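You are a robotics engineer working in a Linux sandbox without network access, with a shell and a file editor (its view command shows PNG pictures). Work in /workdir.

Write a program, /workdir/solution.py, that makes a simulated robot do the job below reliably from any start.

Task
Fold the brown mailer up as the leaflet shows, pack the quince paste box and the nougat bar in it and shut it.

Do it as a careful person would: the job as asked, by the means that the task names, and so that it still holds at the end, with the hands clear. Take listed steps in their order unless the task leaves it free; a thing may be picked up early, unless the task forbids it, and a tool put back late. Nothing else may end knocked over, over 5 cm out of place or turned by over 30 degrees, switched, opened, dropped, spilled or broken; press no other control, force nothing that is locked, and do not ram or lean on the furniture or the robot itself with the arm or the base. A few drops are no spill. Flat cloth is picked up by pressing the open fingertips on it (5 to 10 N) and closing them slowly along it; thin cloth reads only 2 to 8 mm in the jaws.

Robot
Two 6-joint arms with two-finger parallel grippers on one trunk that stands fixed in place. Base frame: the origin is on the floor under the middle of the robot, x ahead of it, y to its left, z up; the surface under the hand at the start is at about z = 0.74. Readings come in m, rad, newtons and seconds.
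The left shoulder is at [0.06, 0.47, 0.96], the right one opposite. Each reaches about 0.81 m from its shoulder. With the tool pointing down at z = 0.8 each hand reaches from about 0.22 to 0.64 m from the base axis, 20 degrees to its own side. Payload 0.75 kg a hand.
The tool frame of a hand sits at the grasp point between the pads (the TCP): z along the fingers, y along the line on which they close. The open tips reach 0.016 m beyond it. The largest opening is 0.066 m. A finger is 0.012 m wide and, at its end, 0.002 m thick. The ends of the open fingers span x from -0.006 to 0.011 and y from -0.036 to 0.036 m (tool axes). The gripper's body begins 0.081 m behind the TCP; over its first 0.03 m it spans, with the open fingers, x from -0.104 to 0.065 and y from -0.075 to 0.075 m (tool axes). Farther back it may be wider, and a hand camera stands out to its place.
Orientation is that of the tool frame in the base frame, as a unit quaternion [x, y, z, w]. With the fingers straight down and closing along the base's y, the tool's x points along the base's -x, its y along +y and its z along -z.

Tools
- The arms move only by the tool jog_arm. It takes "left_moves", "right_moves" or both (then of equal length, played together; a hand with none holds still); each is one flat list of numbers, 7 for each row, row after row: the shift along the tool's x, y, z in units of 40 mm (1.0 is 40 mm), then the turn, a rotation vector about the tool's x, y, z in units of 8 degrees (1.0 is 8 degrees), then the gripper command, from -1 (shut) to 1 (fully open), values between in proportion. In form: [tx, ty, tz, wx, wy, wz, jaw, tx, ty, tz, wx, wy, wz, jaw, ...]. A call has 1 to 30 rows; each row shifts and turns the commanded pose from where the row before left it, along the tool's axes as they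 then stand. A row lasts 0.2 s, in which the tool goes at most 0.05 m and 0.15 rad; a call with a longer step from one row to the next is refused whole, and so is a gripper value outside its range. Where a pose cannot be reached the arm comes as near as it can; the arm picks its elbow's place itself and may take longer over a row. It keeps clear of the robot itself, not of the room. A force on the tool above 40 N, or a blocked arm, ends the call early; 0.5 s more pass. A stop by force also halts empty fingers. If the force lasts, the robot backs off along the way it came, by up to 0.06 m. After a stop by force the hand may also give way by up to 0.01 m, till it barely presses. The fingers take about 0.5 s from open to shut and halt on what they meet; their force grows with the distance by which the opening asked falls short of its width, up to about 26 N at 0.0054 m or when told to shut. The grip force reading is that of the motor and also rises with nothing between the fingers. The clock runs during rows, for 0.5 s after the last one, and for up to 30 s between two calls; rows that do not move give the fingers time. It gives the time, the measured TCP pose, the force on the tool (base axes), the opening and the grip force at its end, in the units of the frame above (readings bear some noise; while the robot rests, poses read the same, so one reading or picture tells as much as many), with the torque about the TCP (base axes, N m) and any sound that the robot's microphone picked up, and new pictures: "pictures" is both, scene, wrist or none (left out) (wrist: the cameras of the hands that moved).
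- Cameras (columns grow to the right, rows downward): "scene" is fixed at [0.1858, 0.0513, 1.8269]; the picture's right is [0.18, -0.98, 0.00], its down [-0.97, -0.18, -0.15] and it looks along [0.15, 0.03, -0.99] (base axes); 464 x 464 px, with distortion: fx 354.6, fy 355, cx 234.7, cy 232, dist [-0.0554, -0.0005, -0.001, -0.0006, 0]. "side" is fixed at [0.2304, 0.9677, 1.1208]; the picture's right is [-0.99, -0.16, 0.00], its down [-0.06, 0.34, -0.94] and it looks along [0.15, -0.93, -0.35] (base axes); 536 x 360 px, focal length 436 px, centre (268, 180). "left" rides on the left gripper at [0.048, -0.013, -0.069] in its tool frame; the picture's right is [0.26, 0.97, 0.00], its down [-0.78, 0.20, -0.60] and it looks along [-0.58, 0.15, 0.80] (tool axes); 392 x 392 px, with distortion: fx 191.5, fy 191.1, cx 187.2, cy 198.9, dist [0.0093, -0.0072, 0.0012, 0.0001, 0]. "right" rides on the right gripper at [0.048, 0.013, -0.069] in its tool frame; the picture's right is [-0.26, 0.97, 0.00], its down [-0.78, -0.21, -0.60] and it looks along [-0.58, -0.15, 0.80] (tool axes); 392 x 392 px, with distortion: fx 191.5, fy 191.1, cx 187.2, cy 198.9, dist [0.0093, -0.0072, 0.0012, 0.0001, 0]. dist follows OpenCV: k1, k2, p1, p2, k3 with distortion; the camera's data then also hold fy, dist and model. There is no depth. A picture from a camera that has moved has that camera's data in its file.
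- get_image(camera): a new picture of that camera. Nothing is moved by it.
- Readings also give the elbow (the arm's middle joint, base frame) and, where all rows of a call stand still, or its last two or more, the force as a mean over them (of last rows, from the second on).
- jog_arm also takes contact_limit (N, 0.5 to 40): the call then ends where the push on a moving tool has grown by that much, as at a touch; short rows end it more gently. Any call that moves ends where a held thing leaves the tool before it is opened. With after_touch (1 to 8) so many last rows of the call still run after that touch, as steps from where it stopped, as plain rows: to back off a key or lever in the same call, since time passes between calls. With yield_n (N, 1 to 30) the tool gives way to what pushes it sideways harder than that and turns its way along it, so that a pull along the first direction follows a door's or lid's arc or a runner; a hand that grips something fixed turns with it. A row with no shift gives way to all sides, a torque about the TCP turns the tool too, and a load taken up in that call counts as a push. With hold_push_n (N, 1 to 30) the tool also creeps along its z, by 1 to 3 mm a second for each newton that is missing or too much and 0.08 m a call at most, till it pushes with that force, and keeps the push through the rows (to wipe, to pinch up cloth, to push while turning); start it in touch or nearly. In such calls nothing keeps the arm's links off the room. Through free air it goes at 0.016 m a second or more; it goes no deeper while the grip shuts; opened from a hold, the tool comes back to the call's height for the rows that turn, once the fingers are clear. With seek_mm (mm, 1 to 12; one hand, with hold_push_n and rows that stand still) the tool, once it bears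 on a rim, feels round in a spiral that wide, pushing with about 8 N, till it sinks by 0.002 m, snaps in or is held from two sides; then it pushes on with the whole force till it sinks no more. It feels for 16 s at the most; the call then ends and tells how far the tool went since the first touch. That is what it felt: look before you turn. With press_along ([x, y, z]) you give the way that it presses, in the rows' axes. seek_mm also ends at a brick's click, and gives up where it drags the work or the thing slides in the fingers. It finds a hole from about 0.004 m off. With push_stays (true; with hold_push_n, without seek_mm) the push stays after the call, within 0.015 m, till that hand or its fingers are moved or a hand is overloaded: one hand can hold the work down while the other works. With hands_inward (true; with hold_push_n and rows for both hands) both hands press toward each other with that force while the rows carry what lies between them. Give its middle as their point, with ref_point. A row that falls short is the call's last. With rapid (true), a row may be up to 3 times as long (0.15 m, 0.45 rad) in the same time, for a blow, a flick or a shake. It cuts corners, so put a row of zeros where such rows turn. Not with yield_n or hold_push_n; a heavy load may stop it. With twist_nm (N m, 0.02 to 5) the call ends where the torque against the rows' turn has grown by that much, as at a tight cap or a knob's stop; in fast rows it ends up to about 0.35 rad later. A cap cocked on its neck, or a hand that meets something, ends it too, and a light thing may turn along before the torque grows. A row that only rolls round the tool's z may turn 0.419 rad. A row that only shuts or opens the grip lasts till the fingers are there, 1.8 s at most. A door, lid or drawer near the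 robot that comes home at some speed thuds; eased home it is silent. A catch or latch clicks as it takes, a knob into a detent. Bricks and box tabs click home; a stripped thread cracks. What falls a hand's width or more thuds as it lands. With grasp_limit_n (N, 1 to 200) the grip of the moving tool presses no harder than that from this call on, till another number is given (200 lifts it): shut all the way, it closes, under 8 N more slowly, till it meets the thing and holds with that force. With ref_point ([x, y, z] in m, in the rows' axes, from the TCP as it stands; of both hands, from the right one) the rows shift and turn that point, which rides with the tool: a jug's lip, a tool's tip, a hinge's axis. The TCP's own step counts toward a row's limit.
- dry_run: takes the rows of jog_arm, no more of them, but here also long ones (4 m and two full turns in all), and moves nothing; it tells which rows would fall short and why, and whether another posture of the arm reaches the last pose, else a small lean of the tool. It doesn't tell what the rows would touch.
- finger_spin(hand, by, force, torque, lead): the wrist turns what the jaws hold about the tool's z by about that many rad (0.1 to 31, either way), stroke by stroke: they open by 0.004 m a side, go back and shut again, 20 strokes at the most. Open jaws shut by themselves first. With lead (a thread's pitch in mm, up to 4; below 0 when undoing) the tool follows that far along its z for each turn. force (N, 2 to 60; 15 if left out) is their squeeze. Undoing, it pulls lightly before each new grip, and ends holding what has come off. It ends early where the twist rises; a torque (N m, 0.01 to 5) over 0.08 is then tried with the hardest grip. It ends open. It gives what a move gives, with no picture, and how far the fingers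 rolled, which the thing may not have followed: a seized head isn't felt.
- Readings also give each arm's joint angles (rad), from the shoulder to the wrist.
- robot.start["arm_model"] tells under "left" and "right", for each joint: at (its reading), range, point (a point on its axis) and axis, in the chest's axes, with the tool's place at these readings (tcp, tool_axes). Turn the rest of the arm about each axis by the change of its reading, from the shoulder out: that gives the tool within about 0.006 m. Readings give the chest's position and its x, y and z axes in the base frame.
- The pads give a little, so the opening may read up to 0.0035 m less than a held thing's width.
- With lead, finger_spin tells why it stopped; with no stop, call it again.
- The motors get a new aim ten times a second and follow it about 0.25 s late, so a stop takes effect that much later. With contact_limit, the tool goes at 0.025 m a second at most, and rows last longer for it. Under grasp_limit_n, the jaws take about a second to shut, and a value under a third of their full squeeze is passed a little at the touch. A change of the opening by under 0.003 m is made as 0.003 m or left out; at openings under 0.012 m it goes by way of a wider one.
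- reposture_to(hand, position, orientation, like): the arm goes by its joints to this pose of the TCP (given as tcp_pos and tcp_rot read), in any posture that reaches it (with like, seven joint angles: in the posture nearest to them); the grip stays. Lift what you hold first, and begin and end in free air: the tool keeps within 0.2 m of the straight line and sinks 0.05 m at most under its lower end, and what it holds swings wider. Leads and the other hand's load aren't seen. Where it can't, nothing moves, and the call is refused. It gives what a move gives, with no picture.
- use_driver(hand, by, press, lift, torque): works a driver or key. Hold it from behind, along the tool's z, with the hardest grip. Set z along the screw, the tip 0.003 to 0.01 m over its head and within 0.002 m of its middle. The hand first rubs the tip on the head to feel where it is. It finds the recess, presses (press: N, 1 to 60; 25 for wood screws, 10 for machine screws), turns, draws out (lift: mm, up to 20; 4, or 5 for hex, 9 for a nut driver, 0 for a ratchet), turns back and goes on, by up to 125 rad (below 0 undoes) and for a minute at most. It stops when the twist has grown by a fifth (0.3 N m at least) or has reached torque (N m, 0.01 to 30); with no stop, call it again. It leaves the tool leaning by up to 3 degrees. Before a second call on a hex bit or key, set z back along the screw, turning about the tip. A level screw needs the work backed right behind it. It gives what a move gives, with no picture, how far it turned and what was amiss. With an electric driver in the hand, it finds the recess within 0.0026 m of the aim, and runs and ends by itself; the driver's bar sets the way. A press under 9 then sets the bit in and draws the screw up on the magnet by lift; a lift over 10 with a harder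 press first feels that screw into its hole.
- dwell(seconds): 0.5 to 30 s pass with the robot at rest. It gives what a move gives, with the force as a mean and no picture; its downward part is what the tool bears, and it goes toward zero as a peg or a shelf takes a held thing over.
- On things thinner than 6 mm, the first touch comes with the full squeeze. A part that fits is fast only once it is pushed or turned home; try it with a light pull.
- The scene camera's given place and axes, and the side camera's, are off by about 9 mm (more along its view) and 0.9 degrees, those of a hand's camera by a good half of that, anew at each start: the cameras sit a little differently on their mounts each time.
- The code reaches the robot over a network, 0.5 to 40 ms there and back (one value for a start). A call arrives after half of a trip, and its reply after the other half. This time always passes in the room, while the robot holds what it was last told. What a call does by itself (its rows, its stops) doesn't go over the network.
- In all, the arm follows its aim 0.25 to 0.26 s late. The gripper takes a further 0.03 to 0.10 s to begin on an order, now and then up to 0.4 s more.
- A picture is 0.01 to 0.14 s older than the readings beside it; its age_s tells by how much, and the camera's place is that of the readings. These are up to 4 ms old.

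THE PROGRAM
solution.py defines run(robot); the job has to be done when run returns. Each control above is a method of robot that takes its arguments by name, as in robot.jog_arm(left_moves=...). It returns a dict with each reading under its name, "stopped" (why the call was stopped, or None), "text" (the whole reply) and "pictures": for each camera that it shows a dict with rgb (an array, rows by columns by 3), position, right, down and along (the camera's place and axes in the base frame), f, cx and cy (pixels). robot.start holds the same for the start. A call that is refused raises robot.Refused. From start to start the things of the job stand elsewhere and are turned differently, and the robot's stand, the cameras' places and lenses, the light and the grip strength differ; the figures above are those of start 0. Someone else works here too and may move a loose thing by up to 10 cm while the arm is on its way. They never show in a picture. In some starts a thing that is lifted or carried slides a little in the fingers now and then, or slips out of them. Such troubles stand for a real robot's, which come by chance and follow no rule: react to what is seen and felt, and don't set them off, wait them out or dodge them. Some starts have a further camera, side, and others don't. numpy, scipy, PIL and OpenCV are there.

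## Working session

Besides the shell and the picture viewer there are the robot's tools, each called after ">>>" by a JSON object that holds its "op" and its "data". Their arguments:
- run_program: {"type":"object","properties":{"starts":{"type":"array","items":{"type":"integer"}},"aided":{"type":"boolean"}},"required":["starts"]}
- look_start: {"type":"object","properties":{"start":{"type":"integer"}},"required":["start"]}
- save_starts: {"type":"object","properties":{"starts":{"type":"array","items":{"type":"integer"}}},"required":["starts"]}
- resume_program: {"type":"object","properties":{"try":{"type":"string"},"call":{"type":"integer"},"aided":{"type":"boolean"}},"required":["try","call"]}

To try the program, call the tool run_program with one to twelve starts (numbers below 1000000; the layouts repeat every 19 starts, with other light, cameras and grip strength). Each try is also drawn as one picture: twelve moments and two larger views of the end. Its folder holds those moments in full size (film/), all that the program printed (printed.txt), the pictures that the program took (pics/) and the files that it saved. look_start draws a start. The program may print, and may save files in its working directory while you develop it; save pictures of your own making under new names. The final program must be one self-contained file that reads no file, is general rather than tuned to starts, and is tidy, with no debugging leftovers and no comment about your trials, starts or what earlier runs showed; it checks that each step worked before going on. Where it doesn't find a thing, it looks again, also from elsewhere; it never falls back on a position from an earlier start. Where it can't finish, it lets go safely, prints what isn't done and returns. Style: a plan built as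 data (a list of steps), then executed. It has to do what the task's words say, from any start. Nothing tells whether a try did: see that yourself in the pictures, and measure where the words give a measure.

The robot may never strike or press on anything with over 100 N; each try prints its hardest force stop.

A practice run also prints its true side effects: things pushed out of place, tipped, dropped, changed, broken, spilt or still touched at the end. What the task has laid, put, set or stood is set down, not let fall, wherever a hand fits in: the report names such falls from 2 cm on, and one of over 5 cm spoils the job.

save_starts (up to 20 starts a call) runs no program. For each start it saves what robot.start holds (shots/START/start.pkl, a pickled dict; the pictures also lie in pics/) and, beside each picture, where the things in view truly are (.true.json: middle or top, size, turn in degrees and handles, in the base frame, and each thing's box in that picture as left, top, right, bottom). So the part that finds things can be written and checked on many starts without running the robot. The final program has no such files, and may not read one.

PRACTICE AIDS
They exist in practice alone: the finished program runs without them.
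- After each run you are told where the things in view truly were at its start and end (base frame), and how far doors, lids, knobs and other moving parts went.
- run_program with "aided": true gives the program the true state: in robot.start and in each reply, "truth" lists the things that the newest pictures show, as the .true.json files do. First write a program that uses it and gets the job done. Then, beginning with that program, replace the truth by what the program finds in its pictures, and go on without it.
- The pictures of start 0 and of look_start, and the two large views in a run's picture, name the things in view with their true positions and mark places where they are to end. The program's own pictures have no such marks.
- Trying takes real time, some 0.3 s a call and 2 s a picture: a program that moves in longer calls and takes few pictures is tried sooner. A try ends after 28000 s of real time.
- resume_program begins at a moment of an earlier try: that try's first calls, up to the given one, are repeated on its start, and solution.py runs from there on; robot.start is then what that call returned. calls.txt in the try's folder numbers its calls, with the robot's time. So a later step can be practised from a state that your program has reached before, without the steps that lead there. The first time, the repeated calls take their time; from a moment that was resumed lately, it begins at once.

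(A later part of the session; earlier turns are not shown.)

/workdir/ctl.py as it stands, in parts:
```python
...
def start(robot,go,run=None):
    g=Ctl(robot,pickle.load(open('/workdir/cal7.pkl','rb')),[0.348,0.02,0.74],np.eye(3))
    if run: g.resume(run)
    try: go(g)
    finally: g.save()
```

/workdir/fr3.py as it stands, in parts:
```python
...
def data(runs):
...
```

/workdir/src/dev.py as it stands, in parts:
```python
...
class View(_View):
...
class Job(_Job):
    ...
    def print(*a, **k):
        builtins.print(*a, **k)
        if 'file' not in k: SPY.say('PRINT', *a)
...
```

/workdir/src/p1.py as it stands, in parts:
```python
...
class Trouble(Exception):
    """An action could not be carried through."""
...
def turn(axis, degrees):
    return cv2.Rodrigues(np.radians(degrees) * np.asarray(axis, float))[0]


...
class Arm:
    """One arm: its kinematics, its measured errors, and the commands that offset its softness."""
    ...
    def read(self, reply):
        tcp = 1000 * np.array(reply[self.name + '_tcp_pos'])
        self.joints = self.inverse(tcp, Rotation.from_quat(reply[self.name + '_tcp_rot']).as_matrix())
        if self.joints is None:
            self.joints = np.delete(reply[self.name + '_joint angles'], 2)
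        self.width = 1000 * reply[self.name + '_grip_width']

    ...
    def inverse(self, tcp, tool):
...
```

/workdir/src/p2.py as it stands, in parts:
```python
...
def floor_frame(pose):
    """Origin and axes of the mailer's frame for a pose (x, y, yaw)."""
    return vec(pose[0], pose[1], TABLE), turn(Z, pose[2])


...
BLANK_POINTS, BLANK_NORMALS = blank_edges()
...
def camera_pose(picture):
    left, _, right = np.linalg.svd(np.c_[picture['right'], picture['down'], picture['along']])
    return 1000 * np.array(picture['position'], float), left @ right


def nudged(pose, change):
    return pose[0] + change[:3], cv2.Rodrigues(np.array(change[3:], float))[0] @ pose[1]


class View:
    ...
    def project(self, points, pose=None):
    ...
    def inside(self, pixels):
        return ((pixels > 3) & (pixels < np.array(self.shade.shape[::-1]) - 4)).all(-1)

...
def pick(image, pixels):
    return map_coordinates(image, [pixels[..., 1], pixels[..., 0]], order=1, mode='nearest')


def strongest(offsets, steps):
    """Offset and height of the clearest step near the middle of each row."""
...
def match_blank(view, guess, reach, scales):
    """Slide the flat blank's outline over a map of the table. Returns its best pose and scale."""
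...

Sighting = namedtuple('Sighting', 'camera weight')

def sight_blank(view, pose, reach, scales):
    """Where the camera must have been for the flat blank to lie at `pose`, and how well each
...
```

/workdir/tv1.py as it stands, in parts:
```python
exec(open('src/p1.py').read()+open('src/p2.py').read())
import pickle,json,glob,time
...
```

```bash
cd /workdir; cat src/p5.py; cat src/dev.py
```

```text
# ---------------------------------------------------------------------------------------------
# Actions: the goods

# size: length, width, height. side: where it lies at first. slot: its x in the mailer, and the
# hand's tilt as it is set down there.
Good = namedtuple('Good', 'name size side slot tilt')
QUINCE = Good('quince paste box', (110, 46, 19), -1, 19, 15)
NOUGAT = Good('nougat bar', (125, 34, 18), 1, -20, -13)

# Where a good lies, in the base frame: its middle, the direction of its length, its size as it lies.
Place = namedtuple('Place', 'middle yaw size')


def grip_axes(arm, point, yaw, tilt=0):
    """Of the two ways to grip across a direction, the one that twists the wrist least."""
    def twist(axes):
        try:
            return abs(arm.solve(point, axes)[5])
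        except Trouble:
            return np.inf
    return min((lean(0, tilt, yaw + half) for half in (0, 180)), key=twist)


def find_good(job, good):
    """Look for a good where it was last seen, then from other places. Returns the arm that saw it."""
    x, y, _ = job.pose
    spots = [vec(370, y + good.side * 380), vec(360, y + good.side * 220), vec(x, y), vec(470, y + good.side * 300),
             vec(290, y + good.side * 300), vec(360, y + good.side * 540), vec(360, y - good.side * 300)]
    if good in job.goods:
        spots.insert(0, job.goods.pop(good).middle[:2])
    for spot in spots:
        arm = job.arms.arm[good.side if good.side * (spot[1] - y) > -60 else -good.side]
        way = Way(vec(*spot, TABLE + 200) + arm.side * 60 * Y, lean(-90 * arm.side, 17, 0), OPEN)
        try:
            job.arms.travel({arm: [way, way]})
        except Trouble:
            continue
        place = job.measure(arm, good)
        if place:
            job.goods[good] = place
            return arm
        job.park()
    raise Trouble(f'the {good.name} is nowhere to be seen')


def take(job, good):
    """Grip a good across its width. It is measured again on the way down, in case it was moved."""
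    arm = find_good(job, good)
    for height in (130, 50, 50, 50):
        place = job.goods[good]
        axes = grip_axes(arm, place.middle, place.yaw)
        job.arms.travel({arm: [Way(place.middle + height * Z, axes, OPEN)] * 2})
        now = job.measure(arm, good)
        if now is None:
            raise Trouble(f'the {good.name} is no longer there')
        job.goods[good] = now
        if height == 50 and np.linalg.norm(now.middle - place.middle) < 6:
            break
    axes = grip_axes(arm, now.middle, now.yaw)
    job.arms.travel({arm: [Way(now.middle + 45 * Z, axes)]})
    job.arms.move({arm: [Way(now.middle, axes)]}, step=12)
    job.arms.move({arm: [Way(now.middle, axes, 0)] * 8}, resume=False, grasp_limit_n=20)
    if abs(arm.width - now.size[1]) > 5:
        job.arms.move({arm: [Way(now.middle, axes, OPEN)] * 4}, grasp_limit_n=200)
        raise Trouble(f'the {good.name} is not in the fingers')
    return arm


def put(job, arm, gap):
    """Open the fingers and draw them out."""
    point, axes = arm.goal
    job.arms.move({arm: [Way(point, axes, gap)] * 5}, grasp_limit_n=200)
    job.arms.move({arm: [Way(point - back * axes[:, 2], axes) for back in (20, 100)]}, step=20)


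def crowding(job, good):
    """How far a good reaches into the room that the hands need beside the mailer."""
    middle, yaw, size = job.goods[good]
    half = (size[0] * abs(np.sin(np.radians(yaw))) + size[1] * abs(np.cos(np.radians(yaw)))) / 2
    return 292 + half - good.side * (middle[1] - folding_place(job)[1])


def make_room(job, good):
    find_good(job, good)
    if crowding(job, good) > 0:
        arm = take(job, good)
        point, axes = arm.goal
        shift = good.side * (crowding(job, good) + 25) * Y
        job.arms.move({arm: [Way(point + each, axes) for each in (8 * Z, shift + 8 * Z, shift + Z)]},
                      step=15, resume=False)
        put(job, arm, OPEN)
        job.goods[good] = job.goods[good]._replace(middle=point + shift)
        find_good(job, good)


def has_room(job, good):
    return good in job.goods and crowding(job, good) <= 0


def pack(job, good):
    """Lay a good along the front or back wall, with the hand leaning away from that wall."""
    if good in job.goods and is_packed(job, good):
        return
    arm = take(job, good)
    point, axes = arm.goal
    size = job.goods[good].size
    origin, frame = floor_frame(job.pose)
    slot = origin + frame @ vec(good.slot, 0, 12 + size[2] / 2)
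    laid = frame @ grip_axes(arm, slot, 90, good.tilt)
    over = slot - 85 * laid[:, 2]
    beside = origin + frame @ vec(-10, arm.side * 160, 115)
    job.arms.move({arm: [Way(vec(*point[:2], max(point[2] + 25, TABLE + 110)), axes)]}, step=20, resume=False)
    job.arms.move({arm: arm.route([Way(beside, laid), Way(over, laid)])}, step=25, resume=False)
    if abs(arm.width - size[1]) > 5:
        raise Trouble(f'the {good.name} has slipped out of the fingers')
    job.arms.move({arm: [Way(slot, laid)]}, step=12, resume=False)
    put(job, arm, size[1] + 6)
    job.goods[good] = Place(slot, job.pose[2] + 90, size)
    find_good(job, good)


def is_packed(job, good):
    if good not in job.goods:
        return False
    origin, frame = floor_frame(job.pose)
    x, y, z = (job.goods[good].middle - origin) @ frame
    return abs(x) < 42 and abs(y) < 40 and z < 42


# ---------------------------------------------------------------------------------------------
# The plan

EAR_IN, UPRIGHT, TRIES = 70, 87, 4
LEFT, RIGHT = 1, -1

# action and done are called with the job and the subject. rests gives the angles at which the
# creases that the action works on should come to rest.
Step = namedtuple('Step', 'name action subject rests done needed', defaults=(True,))


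def crease(name, side):
    return name if name in PANELS else (name, side)


def reaches(least):
    """A test that the named creases are bent by at least so many degrees."""
    return lambda job, side: all(job.angles[crease(name, side)] >= angle for name, angle in least.items())


def lies_at(job, place):
    return abs(job.pose[:2] - place(job)).max() < 9 and abs(job.pose[2]) < 5


def flap_raised(job, side):
    return sum(job.angles[name, side] for name in ('outer', 'top', 'inner')) >= 17


def wall_locked(job, side):
    return side in job.latched and abs(job.angles['outer', side] - 90) < 8


def near(job):
    return job.lead


def far(job):
    return -job.lead


PLAN = [
    Step('find the flat mailer', calibrate, None, {}, lambda job, _: job.scene is not None),
    Step('make room on the right', make_room, QUINCE, {}, has_room),
    Step('make room on the left', make_room, NOUGAT, {}, has_room),
    Step('slide the mailer within reach', drag, flat_place, {}, lies_at),
    Step('raise a wing', pry_wing, near, {'wing': 10}, reaches({'wing': 6})),
    Step('lift the back wall', lift_back_wall, near, {'back': 47, 'lid': 0, 'wing': 10}, reaches({'back': 32})),
    Step('slide the mailer to its place', drag, folding_place, {}, lies_at),
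    Step('raise the front wall', pry_front_wall, near, {'front': 29}, reaches({'front': 21})),
    Step('fold the front wall up', fold_front_wall, near, {'front': 89, 'front ears': 0}, reaches({'front': 82})),
    Step('fold the back wall up', fold_back_wall, far, {'back': 90, 'lid': -48, 'back ears': -20},
         reaches({'back': 84})),
    *[Step('fold the ears in', fold_ears, side, {'front ear': 80, 'back ear': 80},
           reaches({'front ear': EAR_IN, 'back ear': EAR_IN})) for side in (LEFT, RIGHT)],
    Step('set the walls upright', square_walls, near, {'front': 89, 'back': 91},
         reaches({'front': UPRIGHT, 'back': UPRIGHT}), needed=False),
    *[step for side in (LEFT, RIGHT) for step in (
        Step('raise a side wall', pry_side_wall, side, {'outer': 0, 'top': 1, 'inner': 24}, flap_raised),
        Step('roll a side wall in', roll_side_wall, side,
             {'outer': 90, 'top': 90, 'inner': 90, 'front ear': 90, 'back ear': 90}, wall_locked))],
    *[Step('fold a wing in', fold_wing, side, {'wing': 92}, reaches({'wing': 86})) for side in (LEFT, RIGHT)],
    Step('slide the mailer to the middle', drag, packing_place, {}, lies_at),
    Step('pack the quince paste box', pack, QUINCE, {}, is_packed),
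    Step('pack the nougat bar', pack, NOUGAT, {}, is_packed),
    Step('fold the tuck flap', crease_tuck, LEFT, {'lid': 12, 'tuck': 49}, reaches({'lid': -5, 'tuck': 40})),
    Step('shut the lid', shut_lid, LEFT, {'lid': 91, 'tuck': 88}, reaches({'lid': 86})),
]


def carry_out(job, step):
    """Repeat a step's action till its test is passed. Returns whether it was."""
    subject = step.subject(job) if step.subject in (near, far) else step.subject
    expected = {}
    for name, angle in step.rests.items():
        sides = (LEFT, RIGHT) if name.endswith('ears') else (subject,)
        expected.update({crease(name.rstrip('s'), side): angle for side in sides})
    for _ in range(TRIES if step.needed else 2):
        if step.done(job, subject):
            return True
        try:
            step.action(job, subject)
        except Trouble as trouble:
            print(f'{step.name}: {trouble}')
            job.back_off()
        if job.scene is not None:
            job.look(expected)
    return step.done(job, subject)


def run(robot):
    job = Job(robot)
    for index, step in enumerate(PLAN):
        try:
            done = carry_out(job, step)
        except Trouble as trouble:
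            print(f'{step.name}: {trouble}')
            job.back_off()
            done = False
        if step.needed and not done:
            print('Not done: ' + '; '.join(each.name for each in PLAN[index:]))
            return
    print('The mailer is folded, packed and shut.')


# ======================================================================= development only
import pickle, time, traceback
np.set_printoptions(precision=1, suppress=True, linewidth=200)
NM = {'front wall': 'front', 'back wall': 'back', 'lid': 'lid', 'tuck flap': 'tuck'}
for _s, _n in ((1, 'left'), (-1, 'right')):
    for _a, _b in (('front ear', 'front ear'), ('back ear', 'back ear'), ('lid wing', 'wing'), ('outer wall', 'outer'), ('wall top', 'top'), ('inner wall', 'inner')):
        NM[f'{_n} {_a}'] = (_b, _s)
def short(k): return k[0].upper() if isinstance(k, str) else ''.join(w[0] for w in k[0].split()) + 'LR'[k[1] < 0]
def show(A): return ' '.join(f'{short(k)}={v:.0f}' for k, v in A.items() if abs(v) > 1.5)
class Spy:
    def __init__(s, robot):
        s.robot, s.start, s.Refused, s.n, s.T, s.A, s.P = robot, robot.start, robot.Refused, 0, {}, {}, None
        s.out = open('out.txt', 'w'); s.job = None; s.pics = []; s.data = []; s.moves = []; s.clock = 0; s.eat(s.start); s.lastA = {}
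    def eat(s, r):
        s.clock = r.get('clock', s.clock)
        for t in r.get('truth', []):
            s.T[t['name']] = t
            if t['name'] == 'brown mailer': s.P = vec(t['centre'][0] * 1000, t['centre'][1] * 1000, (t['yaw'] + 180) % 180 - 90)
            elif 'now' in t: s.A[NM[t['name'][13:]]] = t['now']
    def say(s, *a): print(*a, file=s.out, flush=True)
    def __getattr__(s, name):
        def f(**k):
            r = getattr(s.robot, name)(**k); s.n += 1; s.eat(r)
            if name == 'get_image': s.pics.append(r['pictures'][k['camera']])
            elif s.job:
                t = f'  {s.n} {s.clock:.0f}s {name[:3]}'
                for a in s.job.arms.arm.values():
                    if a.name + '_moves' in k or k.get('hand') == a.name:
                        a.read(r); p = a.fingertips(a.joints)[0]; o, M = floor_frame(s.job.pose)
                        t += f" {a.name[0].upper()}{np.round((p - o) @ M).astype(int).tolist()} e{np.round((p - a.goal[0]) @ M, 1).tolist()} F{np.linalg.norm(r[a.name + '_contact_force']):.0f} w{a.width:.0f}".replace(', ', ',')
                        s.moves.append((s.n, a.name, a.aim, a.joints, a.trend, a.force))
                if r.get('stopped'): t += ' STOP ' + r['stopped'][:90]
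                if r.get('heard'): t += ' HEARD ' + r['heard']
                if 'out of reach' in r['text']: t += ' OUT OF REACH'
                ch = {k_: v for k_, v in s.A.items() if abs(v - s.lastA.get(k_, 0)) > 1.9}; s.lastA.update(ch)
                if s.P is not None and abs(s.P - s.job.pose).max() > 1.9: t += f' dP{np.round(s.P - s.job.pose).astype(int).tolist()}'
                s.say(t, '|', ' '.join(f'{short(k_)}={v:.0f}' for k_, v in ch.items()))
            return r
        return f
_View, _track, _measure, _fit, _carry, _Job, _run = View, track, measure_good, fit_errors, carry_out, Job, run
class View(_View):
    def __init__(s, picture, pose=None): _View.__init__(s, picture, pose); s.raw = ({k: v for k, v in picture.items()}, pose)
def track(views, pose, angles, expected):
    t = time.process_time()
    est = _track(views, pose, angles, expected) if OPT['track'] else None
    true = (SPY.P.copy(), {**angles, **SPY.A}) if SPY.P is not None else None
    SPY.data.append(('look', SPY.step, [v.raw for v in views], pose.copy(), dict(angles), expected, true, est))
    if true: SPY.say('TRUE', true[0], show(true[1]))
    if est: SPY.say('SEEN', est[0], show(est[1]), f'{time.process_time() - t:.0f}s')
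    return est if est and not (true and OPT['truth']) else true
def measure_good(view, good, *more):
    est = _measure(view, good, *more) if OPT['goods'] else None
    t = SPY.T.get(good.name); true = t and Place(1000 * np.array(t['centre']), t['yaw'], good.size)
    SPY.data.append(('good', SPY.step, view.raw, tuple(good), true and tuple(true), est and tuple(est), more))
    SPY.say('GOOD', good.name[:3], true and (true.middle, true.yaw), est and (est.middle, round(est.yaw), est.size))
    return est if OPT['goods'] and not (true and OPT['truth']) else true
def fit_errors(arms, sightings, guess):
    e, p, m = _fit(arms, sightings, guess)
    SPY.say('CAL', p, 'true', SPY.P, 'misses', m)
    for a in arms: SPY.say('  ', a.name, sum(x[0] is a for x in sightings), e[a] / Arm.ERROR_SPREAD)
    SPY.data.append(('cal', [(a.name, q, tuple(s)) for a, q, s in sightings], guess, SPY.pics[:], SPY.P))
    if SPY.P is not None and OPT['anchor']:
        o0, M0 = floor_frame(p); o1, M1 = floor_frame(SPY.P); Q = M1 @ M0.T
        for a in arms:
            foot = a.shoulder - 160 * Z
            e[a][12:15] = o1 + Q @ (foot + e[a][12:15] - o0) - foot; e[a][15:] = rotvec(Q @ cv2.Rodrigues(e[a][15:])[0])
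        p = SPY.P.copy()
    return e, p, m
def state(job):
    return dict(n=SPY.n, A=SPY.A, P=SPY.P, T=SPY.T, arm={k: dict(a.__dict__) for k, a in job.arms.arm.items()}, goods={tuple(k): tuple(v) for k, v in job.goods.items()},
                job={k: v for k, v in job.__dict__.items() if k not in ('robot', 'arms', 'goods')})
def carry_out(job, step):
    i = PLAN.index(step); SPY.step = (i, step.name)
    if i < SPY.first or i > OPT.get('last', 99): return True
    SPY.states[i] = pickle.dumps(state(job)); SPY.say(f'STEP {i} {step.name} call {SPY.n} t={SPY.clock:.0f}')
    ok = _carry(job, step)
    if not ok: SPY.say('FAILED', step.name)
    return ok
class Job(_Job):
    def __init__(s, robot):
        _Job.__init__(s, robot) if not OPT.get('resume') else s.restore(robot)
        SPY.job = s
    def restore(s, robot):
        name, i = OPT['resume']; S = pickle.loads(pickle.load(open(f'/workdir/runs/{name}/states.pkl', 'rb'))[i])
        s.robot = robot; s.arms = Arms.__new__(Arms); s.arms.robot = robot; s.arms.heard = ''; s.arms.arm = {}
        for k, d in S['arm'].items(): s.arms.arm[k] = Arm.__new__(Arm); s.arms.arm[k].__dict__.update(d)
        s.__dict__.update(S['job']); s.goods = {Good(*k): Place(*v) for k, v in S['goods'].items()}
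        SPY.first, SPY.n = i, S['n']
        if 'truth' in robot.start: SPY.A, SPY.P, SPY.T = {**S['A'], **SPY.A}, S['P'], S['T']
def run(robot):
    global SPY, print
    SPY = Spy(robot); SPY.states, SPY.first, SPY.step = {}, 0, None
    import builtins
    def print(*a, **k):
        builtins.print(*a, **k)
        if 'file' not in k: SPY.say('PRINT', *a)
    try: _run(SPY)
    except Exception: SPY.say(traceback.format_exc()); builtins.print('CRASH')
    finally:
        SPY.say('END', SPY.n, SPY.clock, time.process_time())
        pickle.dump(SPY.states, open('states.pkl', 'wb')); pickle.dump((SPY.data, SPY.moves), open('data.pkl', 'wb'))
```

```bash
cd /workdir; cat fake.py; ls runs | tail -8; ls runs/045_start1; nproc
```

```text
"""kinematic stand-in: checks reach and clearance of the travels"""
import sys,pickle,geo
exec(''.join(open(f'/workdir/src/p{i}.py').read() for i in range(1,6)).replace('print(','say('))
GN={k:(k if isinstance(k,str) else {'front ear':'fear','back ear':'bear'}.get(k[0],k[0])+'LR'[k[1]<0]) for k in PANELS}
def say(*a): print('   !!',*a)
class R:
    Refused=KeyError;start=pickle.load(open('/workdir/shots/7/start.pkl','rb'))
class FA(Arms):
    def __init__(s,r): Arms.__init__(s,r);s.t=0;s.seg=[];s.trav=0;s.calls=0
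    def call(s,*a,**k): s.t+=k.get('seconds',1)
    def travel(s,w): s.trav=1;Arms.travel(s,w);s.trav=0
    def view(s,a): return None
    def move(s,ways,step=30,sweep=7.5,**k):
        P={}
        for a,w in ways.items():
            qs=[];cf=a.command_for;a.command_for=lambda q,f,t:(qs.append(q),cf(q,f,t))[1]
            try: n=len(a.rows(w,step,sweep))
            finally: del a.command_for
            P[a]=qs;a.joints=a.aim
            if k.get('grasp_limit_n')==20: a.width=J.last.size[1]
        n=max(map(len,P.values()));s.t+=.2*n+.5;s.calls+=1;s.heard='click'
        for i in range(n): s.seg.append((s.trav,J.pose.copy(),{a:(P[a][min(i,len(P[a])-1)] if a in P else a.aim,a.gap,a in P) for a in s.arm.values()}))
def audit(name,A0,A1,lim=10):
    w={};reach=0;mar=9;seg=J.arms.seg;J.arms.seg=[]
    for i,(trav,pose,Q) in enumerate(seg):
        H={};o,M=floor_frame(pose)
        for a,(q,gap,mv) in Q.items():
            p,Rr=a.fingertips(q);H[a.name[0]]=(geo.solid((p,Rr,gap/33-1),a.side),mv)
            reach=max(reach,np.linalg.norm(a.chain(q)[0][4]-a.shoulder));mar=min(mar,(q-a.LIMITS[0]).min(),(a.LIMITS[1]-q).min(),q[4])
        if i%2: continue
        W={'deck':geo.cub(-200,180,-700,700,773,834),'leaf':np.array([(594+d+t,y,740+d) for d in(0,230) for y in(-300,300) for t in(0,99)],float)}
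        if trav:
            A={GN[k]:v for k,v in (A0 if i<len(seg)*.45 else A1).items()};W.update({k:geo.slab(k,A)@M.T+o for k in geo.P});W['goods']=geo.cub(200,520,-700,700,700,759)
        for h,(S,mv) in H.items():
            if mv:
                for k,v in S.items():
                    for n,b in W.items():
                        d=geo.dist(v,b)
                        if d<w.get(h+k+'/'+n,(lim,))[0]: w[h+k+'/'+n]=(round(d),round(i/len(seg),2))
        d=min((geo.dist(a,b),k+'|'+n) for k,a in H['l'][0].items() for n,b in H['r'][0].items())
        if d[0]<w.get('hands',(15,))[0]: w['hands']=(round(d[0]),d[1],round(i/len(seg),2))
    if w or reach>585 or mar<.15 or V: print(f'{name:32s} t={J.arms.t:.0f} reach {reach:.0f} margin {np.degrees(mar):.0f}',*[f'{k}{v}'.replace(' ','') for k,v in sorted(w.items(),key=lambda x:x[1][0])[:5]])
V=len(sys.argv)>3
J=Job(R());J.arms=FA(R());x0,y0=float(sys.argv[1]),float(sys.argv[2])
G={QUINCE:Place(vec(x0+40,y0-370,749.5),100,QUINCE.size),NOUGAT:Place(vec(x0+40,y0+400,749),-40,NOUGAT.size)}
def meas(arm,g):
    J.last=G[g]
    if abs(arm.goal[0][1]-J.pose[1])<80 and arm.goal[0][2]>900: return Place(vec(*J.pose[:2],752),90,g.size)
    if np.linalg.norm(arm.goal[0][:2]-G[g].middle[:2])>90 and getattr(J,'took',0)==g: G[g]=G[g]._replace(middle=vec(*arm.goal[0][:2],749))
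    if arm.goal[0][2]<800: J.took=g
    return G[g]
J.measure=meas
def look(e): J.park();J.angles={**J.angles,**e}
J.look=look
J.pose=TABLE_MIDDLE;J.park();J.pose=vec(330,np.clip(y0/2,-50,50),0)
for x,y,z,*att in SURVEY:
    ways={}
    for side in(1,-1):
        way=Way(vec(x,y,z),lean(*att),OPEN);h=Hand(J,side,side);a=vec(50,240,150);ways.update(h.placed([Way(a,h.goal()[1]),Way(a,way.axes),way,way]))
    J.arms.travel(ways)
J.pose=vec(x0,y0,0);J.park();J.scene=1;J.lead=J.near_side();audit('survey',J.angles,J.angles,45)
for st in PLAN[1:]:
    A0=dict(J.angles)
    if st.action is square_walls: J.angles.update(front=83,back=82)
    if not carry_out(J,st): print('FAIL',st.name)
    audit(st.name,A0,J.angles)
print(J.arms.t,J.arms.calls)
039_start7
040_start7
041_start7
042_start7
043_start7
044_start7
045_start1
045_start14
calls.txt
data.pkl
film
film.png
out.txt
pics
printed.txt
solution.py
states.pkl
2
```

```bash
cd /workdir; cat > lp.py <<'E'
import sys,pickle
exec(''.join(open(f'/workdir/src/p{i}.py').read() for i in range(1,6)))
np.set_printoptions(precision=1, suppress=True, linewidth=200)
def load(n): return pickle.load(open(f'/workdir/runs/{n}/data.pkl','rb'))
E
cat > tc1.py <<'E'
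exec(open('lp.py').read())
D,M=load(sys.argv[1])
cal=[d for d in D if d[0]=='cal'][0]
_,S,guess,pics,P=cal
print(guess,P,len(pics))
pics=pics[3:23]
ims=[]
for i,p in enumerate(pics):
    v=View(p)
    s=sight_blank(v,guess,70,np.arange(0.85,1.16,0.05))
    seen,scale=match_blank(v,guess,70,np.arange(0.85,1.16,0.05))
    im=np.ascontiguousarray(p['rgb']).copy()
    o,a=floor_frame(guess)
    px=v.project(BLANK_POINTS@a.T+o,s.camera) if s else v.project((BLANK_POINTS*[scale,scale,1])@turn(Z,seen[2]).T+floor_frame(seen)[0])
    for q in px[v.inside(px)]: im[int(round(q[1])),int(round(q[0]))]=(0,255,0) if s else (255,0,0)
    print(i,'LR'[i%2],bool(s),seen,round(scale,2),v.inside(px).sum())
    ims.append(im)
ims=ims[0::2]+ims[1::2]
big=np.vstack([np.hstack(ims[k*5:k*5+5]) for k in range(4)])
cv2.imwrite('v/a.png',big[...,::-1])
E
python tc1.py 045_start14
```

```text
[292.  -90.    1.5] [298. -80.   0.] 23
0 L False [300. -68.   3.] 1.0 322
1 R True [ 298.  -104.     1.5] 0.95 345
2 L False [ 300.  -158.    -4.5] 1.15 211
3 R True [282.  -66.    4.5] 1.05 217
4 L True [310. -66.   0.] 1.0 292
5 R True [304.  -94.    4.5] 0.95 347
6 L True [310.  -64.    1.5] 0.95 207
7 R True [ 298. -102.    3.] 0.95 192
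8 L False [ 318. -104.    3.] 1.05 255
9 R True [ 310. -102.    6.] 0.95 228
10 L False [284. -88.   0.] 1.0 355
11 R True [306. -96.   6.] 0.95 312
12 L True [292.  -64.   -1.5] 0.95 223
13 R True [300. -86.   3.] 0.95 241
14 L False [ 272.  -100.    -1.5] 1.05 367
15 R True [282.  -92.    4.5] 0.95 362
16 L True [318. -84.   0.] 1.05 153
17 R True [306. -80.   3.] 1.05 167
18 L True [310. -60.   0.] 0.95 206
19 R True [312.  -94.    1.5] 0.95 242
```

View /workdir/v/a.png

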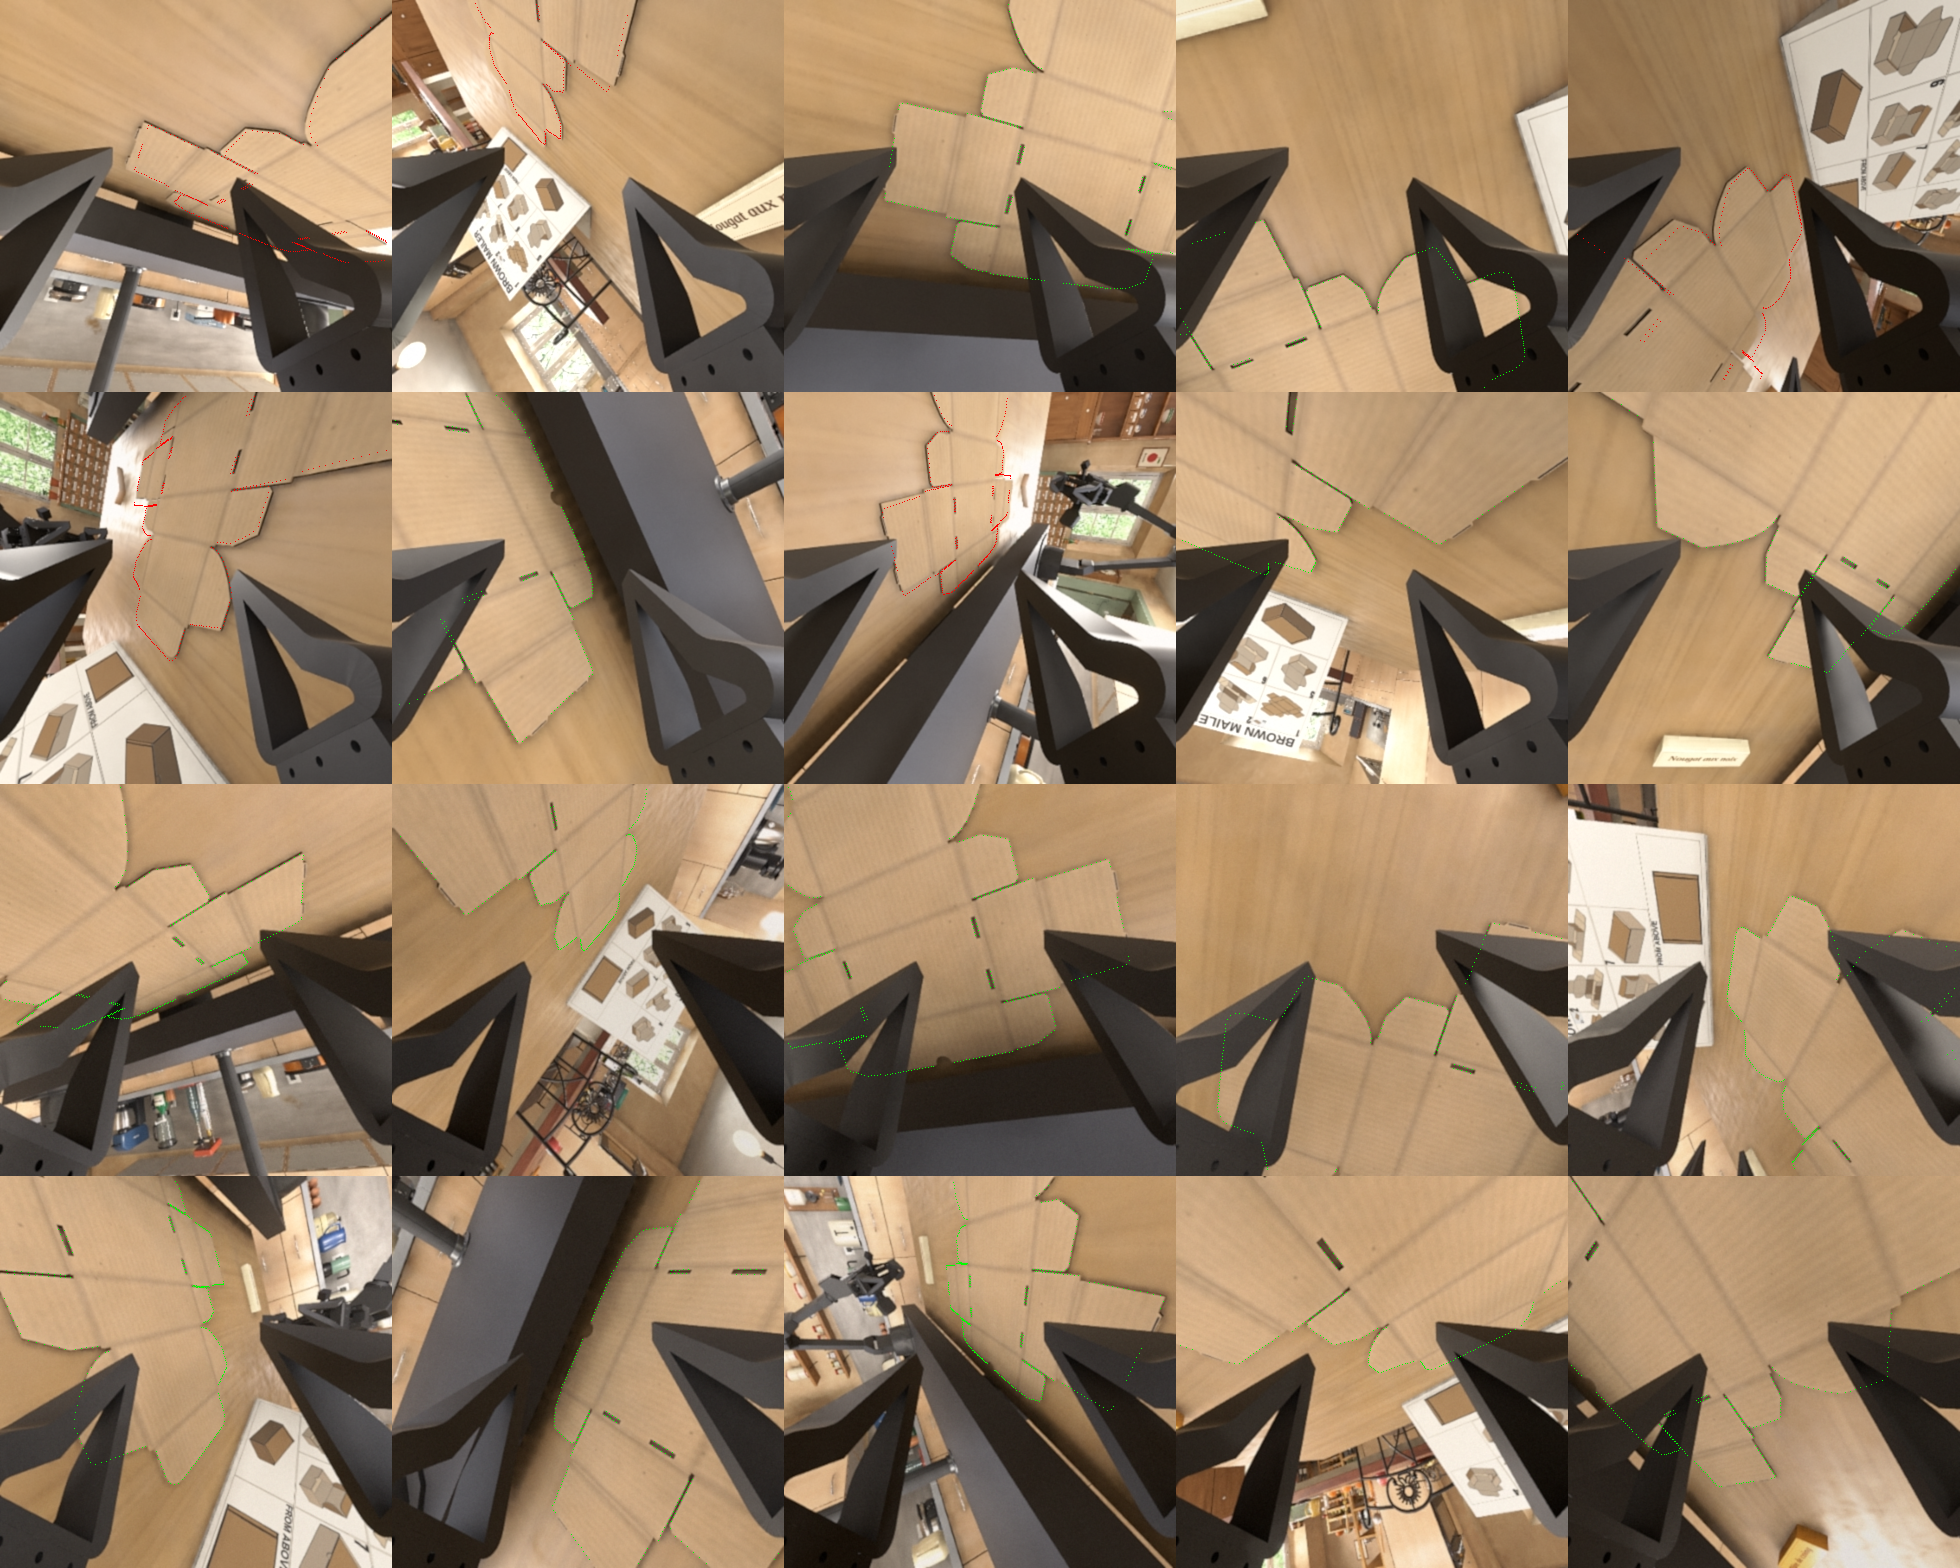

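```bash
cd /workdir; python - <<'E'
import re
s=open('src/p2.py').read()
old=s[s.index("Sighting = namedtuple"):s.index("def fit_errors")]
new='''def seek_blank(view, pose, scales):
    """Roughly where the camera must have been for the flat blank to lie at `pose`."""
    origin, axes = floor_frame(pose)
    seen, scale = match_blank(view, pose, 70, scales)
    pixels = view.project((BLANK_POINTS * [scale, scale, 1]) @ turn(Z, seen[2]).T + floor_frame(seen)[0])
    keep = view.inside(pixels)
    if keep.sum() < 60:
        return view.pose
    points = BLANK_POINTS[keep] @ axes.T + origin
    return nudged(view.pose, least_squares(
        lambda change: np.ravel(view.project(points, nudged(view.pose, change)) - pixels[keep]),
        np.zeros(6), x_scale='jac').x)


Sighting = namedtuple('Sighting', 'camera weight')


def sight_blank(view, pose, camera, reaches):
    """Exactly where the camera must have been for the flat blank to lie at `pose`, and how well
    each direction of that is known; None if the blank is not seen clearly."""
    origin, axes = floor_frame(pose)
    points, normals = BLANK_POINTS @ axes.T + origin, BLANK_NORMALS @ axes.T
    for reach in reaches:
        pixels, across, offsets, steps = view.steps(points, np.cross(normals, Z), normals, reach, camera)
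        offset, height = strongest(offsets, steps)
        pixels = pixels + across * offset[:, None]
        warmth = pick(view.warm, pixels - 2.5 * across) + pick(view.warm, pixels + 5 * across)
        clear = view.inside(pixels) & (warmth > 1.9)
        keep = clear & (height > 0.02)
        if keep.sum() < 40:
            return None

        def misfit(change):
            miss = view.project(points[keep], nudged(camera, change)) - pixels[keep]
            return np.r_[(miss * across[keep]).sum(1), change[:3] * 0.03, change[3:] * 5]

        result = least_squares(misfit, np.zeros(6), loss='cauchy', f_scale=reach / 4, x_scale='jac')
        camera = nudged(camera, result.x)
    if (abs(result.fun[:-6]) < 0.8).sum() < 0.6 * clear.sum():
        return None
    slopes = result.jac[:-6]
    return Sighting(camera, np.linalg.cholesky(slopes.T @ slopes * 20 / len(slopes) + 1e-9 * np.eye(6)).T)


'''
s=s.replace(old,new)
s=s.rstrip('\n')+'''


def measure_arms(arms, shots, pose):
    """The arms' errors and the blank's pose from pictures (arm, joints, view) of the flat blank.
    Each fit helps to find the blank in the pictures where it was missed before."""
    cameras = [seek_blank(view, pose, np.arange(0.85, 1.16, 0.05)) for _, _, view in shots]
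    for reaches in ((10, 7, 5, 4, 3, 2, 2), (7, 5, 4, 3, 2, 2), (4, 3, 2, 2)):
        sightings = [(arm, joints, sight_blank(view, pose, camera, reaches))
                     for (arm, joints, view), camera in zip(shots, cameras)]
        sightings = [each for each in sightings if each[2]]
        if len(sightings) < 4:
            raise Trouble('the hands do not see the blank')
        errors, pose, misses = fit_errors(arms, sightings, pose)
        cameras = [arm.camera(joints, errors[arm]) for arm, joints, _ in shots]
    agreed = [arm for (arm, _, _), miss in zip(sightings, misses) if miss < 6]
    if min(agreed.count(arm) for arm in arms) < 8:
        raise Trouble('the cameras do not agree on where the blank lies')
    return errors, pose


'''
open('src/p2.py','w').write(s)
E
cat > tc1.py <<'E'
exec(open('lp.py').read())
import time
for n in sys.argv[1:]:
  D,M=load(n)
  for cal in [d for d in D if d[0]=='cal'][:2]:
    _,S,guess,pics,P=cal
    st=pickle.load(open(f'shots/{int(n.split("start")[1])%19}/start.pkl','rb'))
    arms=[Arm('left',st),Arm('right',st)]
    shots=[]
    for i,p in enumerate(pics[-20:]):
        a=arms[i%2];pl,ax=camera_pose(p);tool=ax@a.mount[1].T;q=a.inverse(pl-tool@a.mount[0],tool)
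        shots.append((a,q,View(p)))
    _f=fit_errors
    def fit_errors(a,s,g):
        r=_f(a,s,g);print([sum(x[0] is b for x in s) for b in a],r[1],r[2]);return r
    t=time.time();e,p=measure_arms(arms,shots,guess);print(n,p,P,time.time()-t);fit_errors=_f
    for a in arms: print(e[a]/Arm.ERROR_SPREAD)
E
python tc1.py 045_start14 045_start1
```

```text
[8, 10] [303.3 -80.1  -0.1] [1.3 1.1 1.1 1.7 2.5 1.3 1.  1.3 1.1 1.2 0.9 1.6 1.6 1.7 0.9 1.1 1.5 2.2]
[9, 10] [303.5 -79.6  -0.1] [1.5 1.1 1.  1.1 1.7 2.5 1.4 1.  1.3 0.8 1.2 1.1 1.6 1.9 1.7 1.  1.1 1.8 2.2]
[9, 10] [303.5 -79.6  -0.1] [1.5 1.1 1.  1.1 1.7 2.5 1.4 1.  1.3 0.8 1.2 1.1 1.6 1.9 1.7 1.  1.1 1.8 2.2]
045_start14 [303.5 -79.6  -0.1] [298. -80.   0.] 31.357489347457886
[ 1.   1.4 -1.6 -0.6  0.4  0.1 -0.3  0.4  0.3  1.3 -1.7 -0.9 -0.  -0.2  0.4  0.2 -1.6  0.1]
[ 0.4 -0.9 -0.9 -0.1  0.6  0.4 -0.4 -0.3  0.1  1.4 -0.5  0.9  0.   0.2 -0.1  0.1  0.4 -0.1]
[7, 10] [303.7 -80.2  -0.1] [1.1 0.8 1.2 1.8 2.3 1.2 0.9 1.2 0.9 1.  1.6 1.5 1.7 0.8 1.  1.8 1.9]
[8, 10] [304.  -79.6  -0.1] [1.5 0.8 1.2 1.2 1.8 2.3 1.3 0.9 1.2 0.9 1.3 1.6 1.9 1.7 1.  1.  2.1 1.9]
[8, 10] [304.  -79.5  -0.1] [1.5 0.8 1.2 1.2 1.8 2.3 1.3 0.9 1.1 0.9 1.3 1.6 1.9 1.7 1.  1.  2.1 1.9]
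045_start14 [304.  -79.5  -0.1] [298. -80.   0.] 30.3710618019104
[ 0.9  1.3 -1.6 -0.6  0.5  0.1 -0.4  0.4  0.3  1.3 -1.8 -0.9 -0.  -0.2  0.5  0.1 -1.7  0.1]
[ 0.4 -0.9 -0.9 -0.2  0.5  0.4 -0.4 -0.2  0.1  1.4 -0.5  0.9  0.   0.2 -0.2  0.1  0.5 -0.1]
[8, 10] [346.9 106.6   0.6] [0.9 0.9 2.1 0.8 2.1 1.8 2.2 1.2 1.2 1.1 1.4 0.8 0.8 1.5 1.3 1.1 1.9 1.7]
[9, 10] [347.2 106.3   0.6] [0.9 0.9 2.1 0.8 2.2 1.8 2.3 1.2 1.4 1.1 1.4 1.4 0.8 2.5 1.5 1.2 1.1 2.6 1.7]
[9, 10] [347.2 106.2   0.6] [0.9 0.9 2.1 0.8 2.2 1.8 2.2 1.2 1.4 1.1 1.4 1.4 0.8 2.5 1.5 1.2 1.1 2.6 1.7]
045_start1 [347.2 106.2   0.6] [346. 109.   1.] 31.613821268081665
[-0.2 -0.1 -0.1 -1.2  0.4 -0.3  0.5  0.4 -0.4 -1.7  0.2  0.9  0.  -0.9 -0.4  0.5 -0.7 -0.2]
[ 1.  -0.4 -1.2  0.  -0.2  0.6  0.7  0.2 -0.2 -2.9  0.   1.5 -0.   0.9  0.1 -0.6 -0.5  0.2]
```

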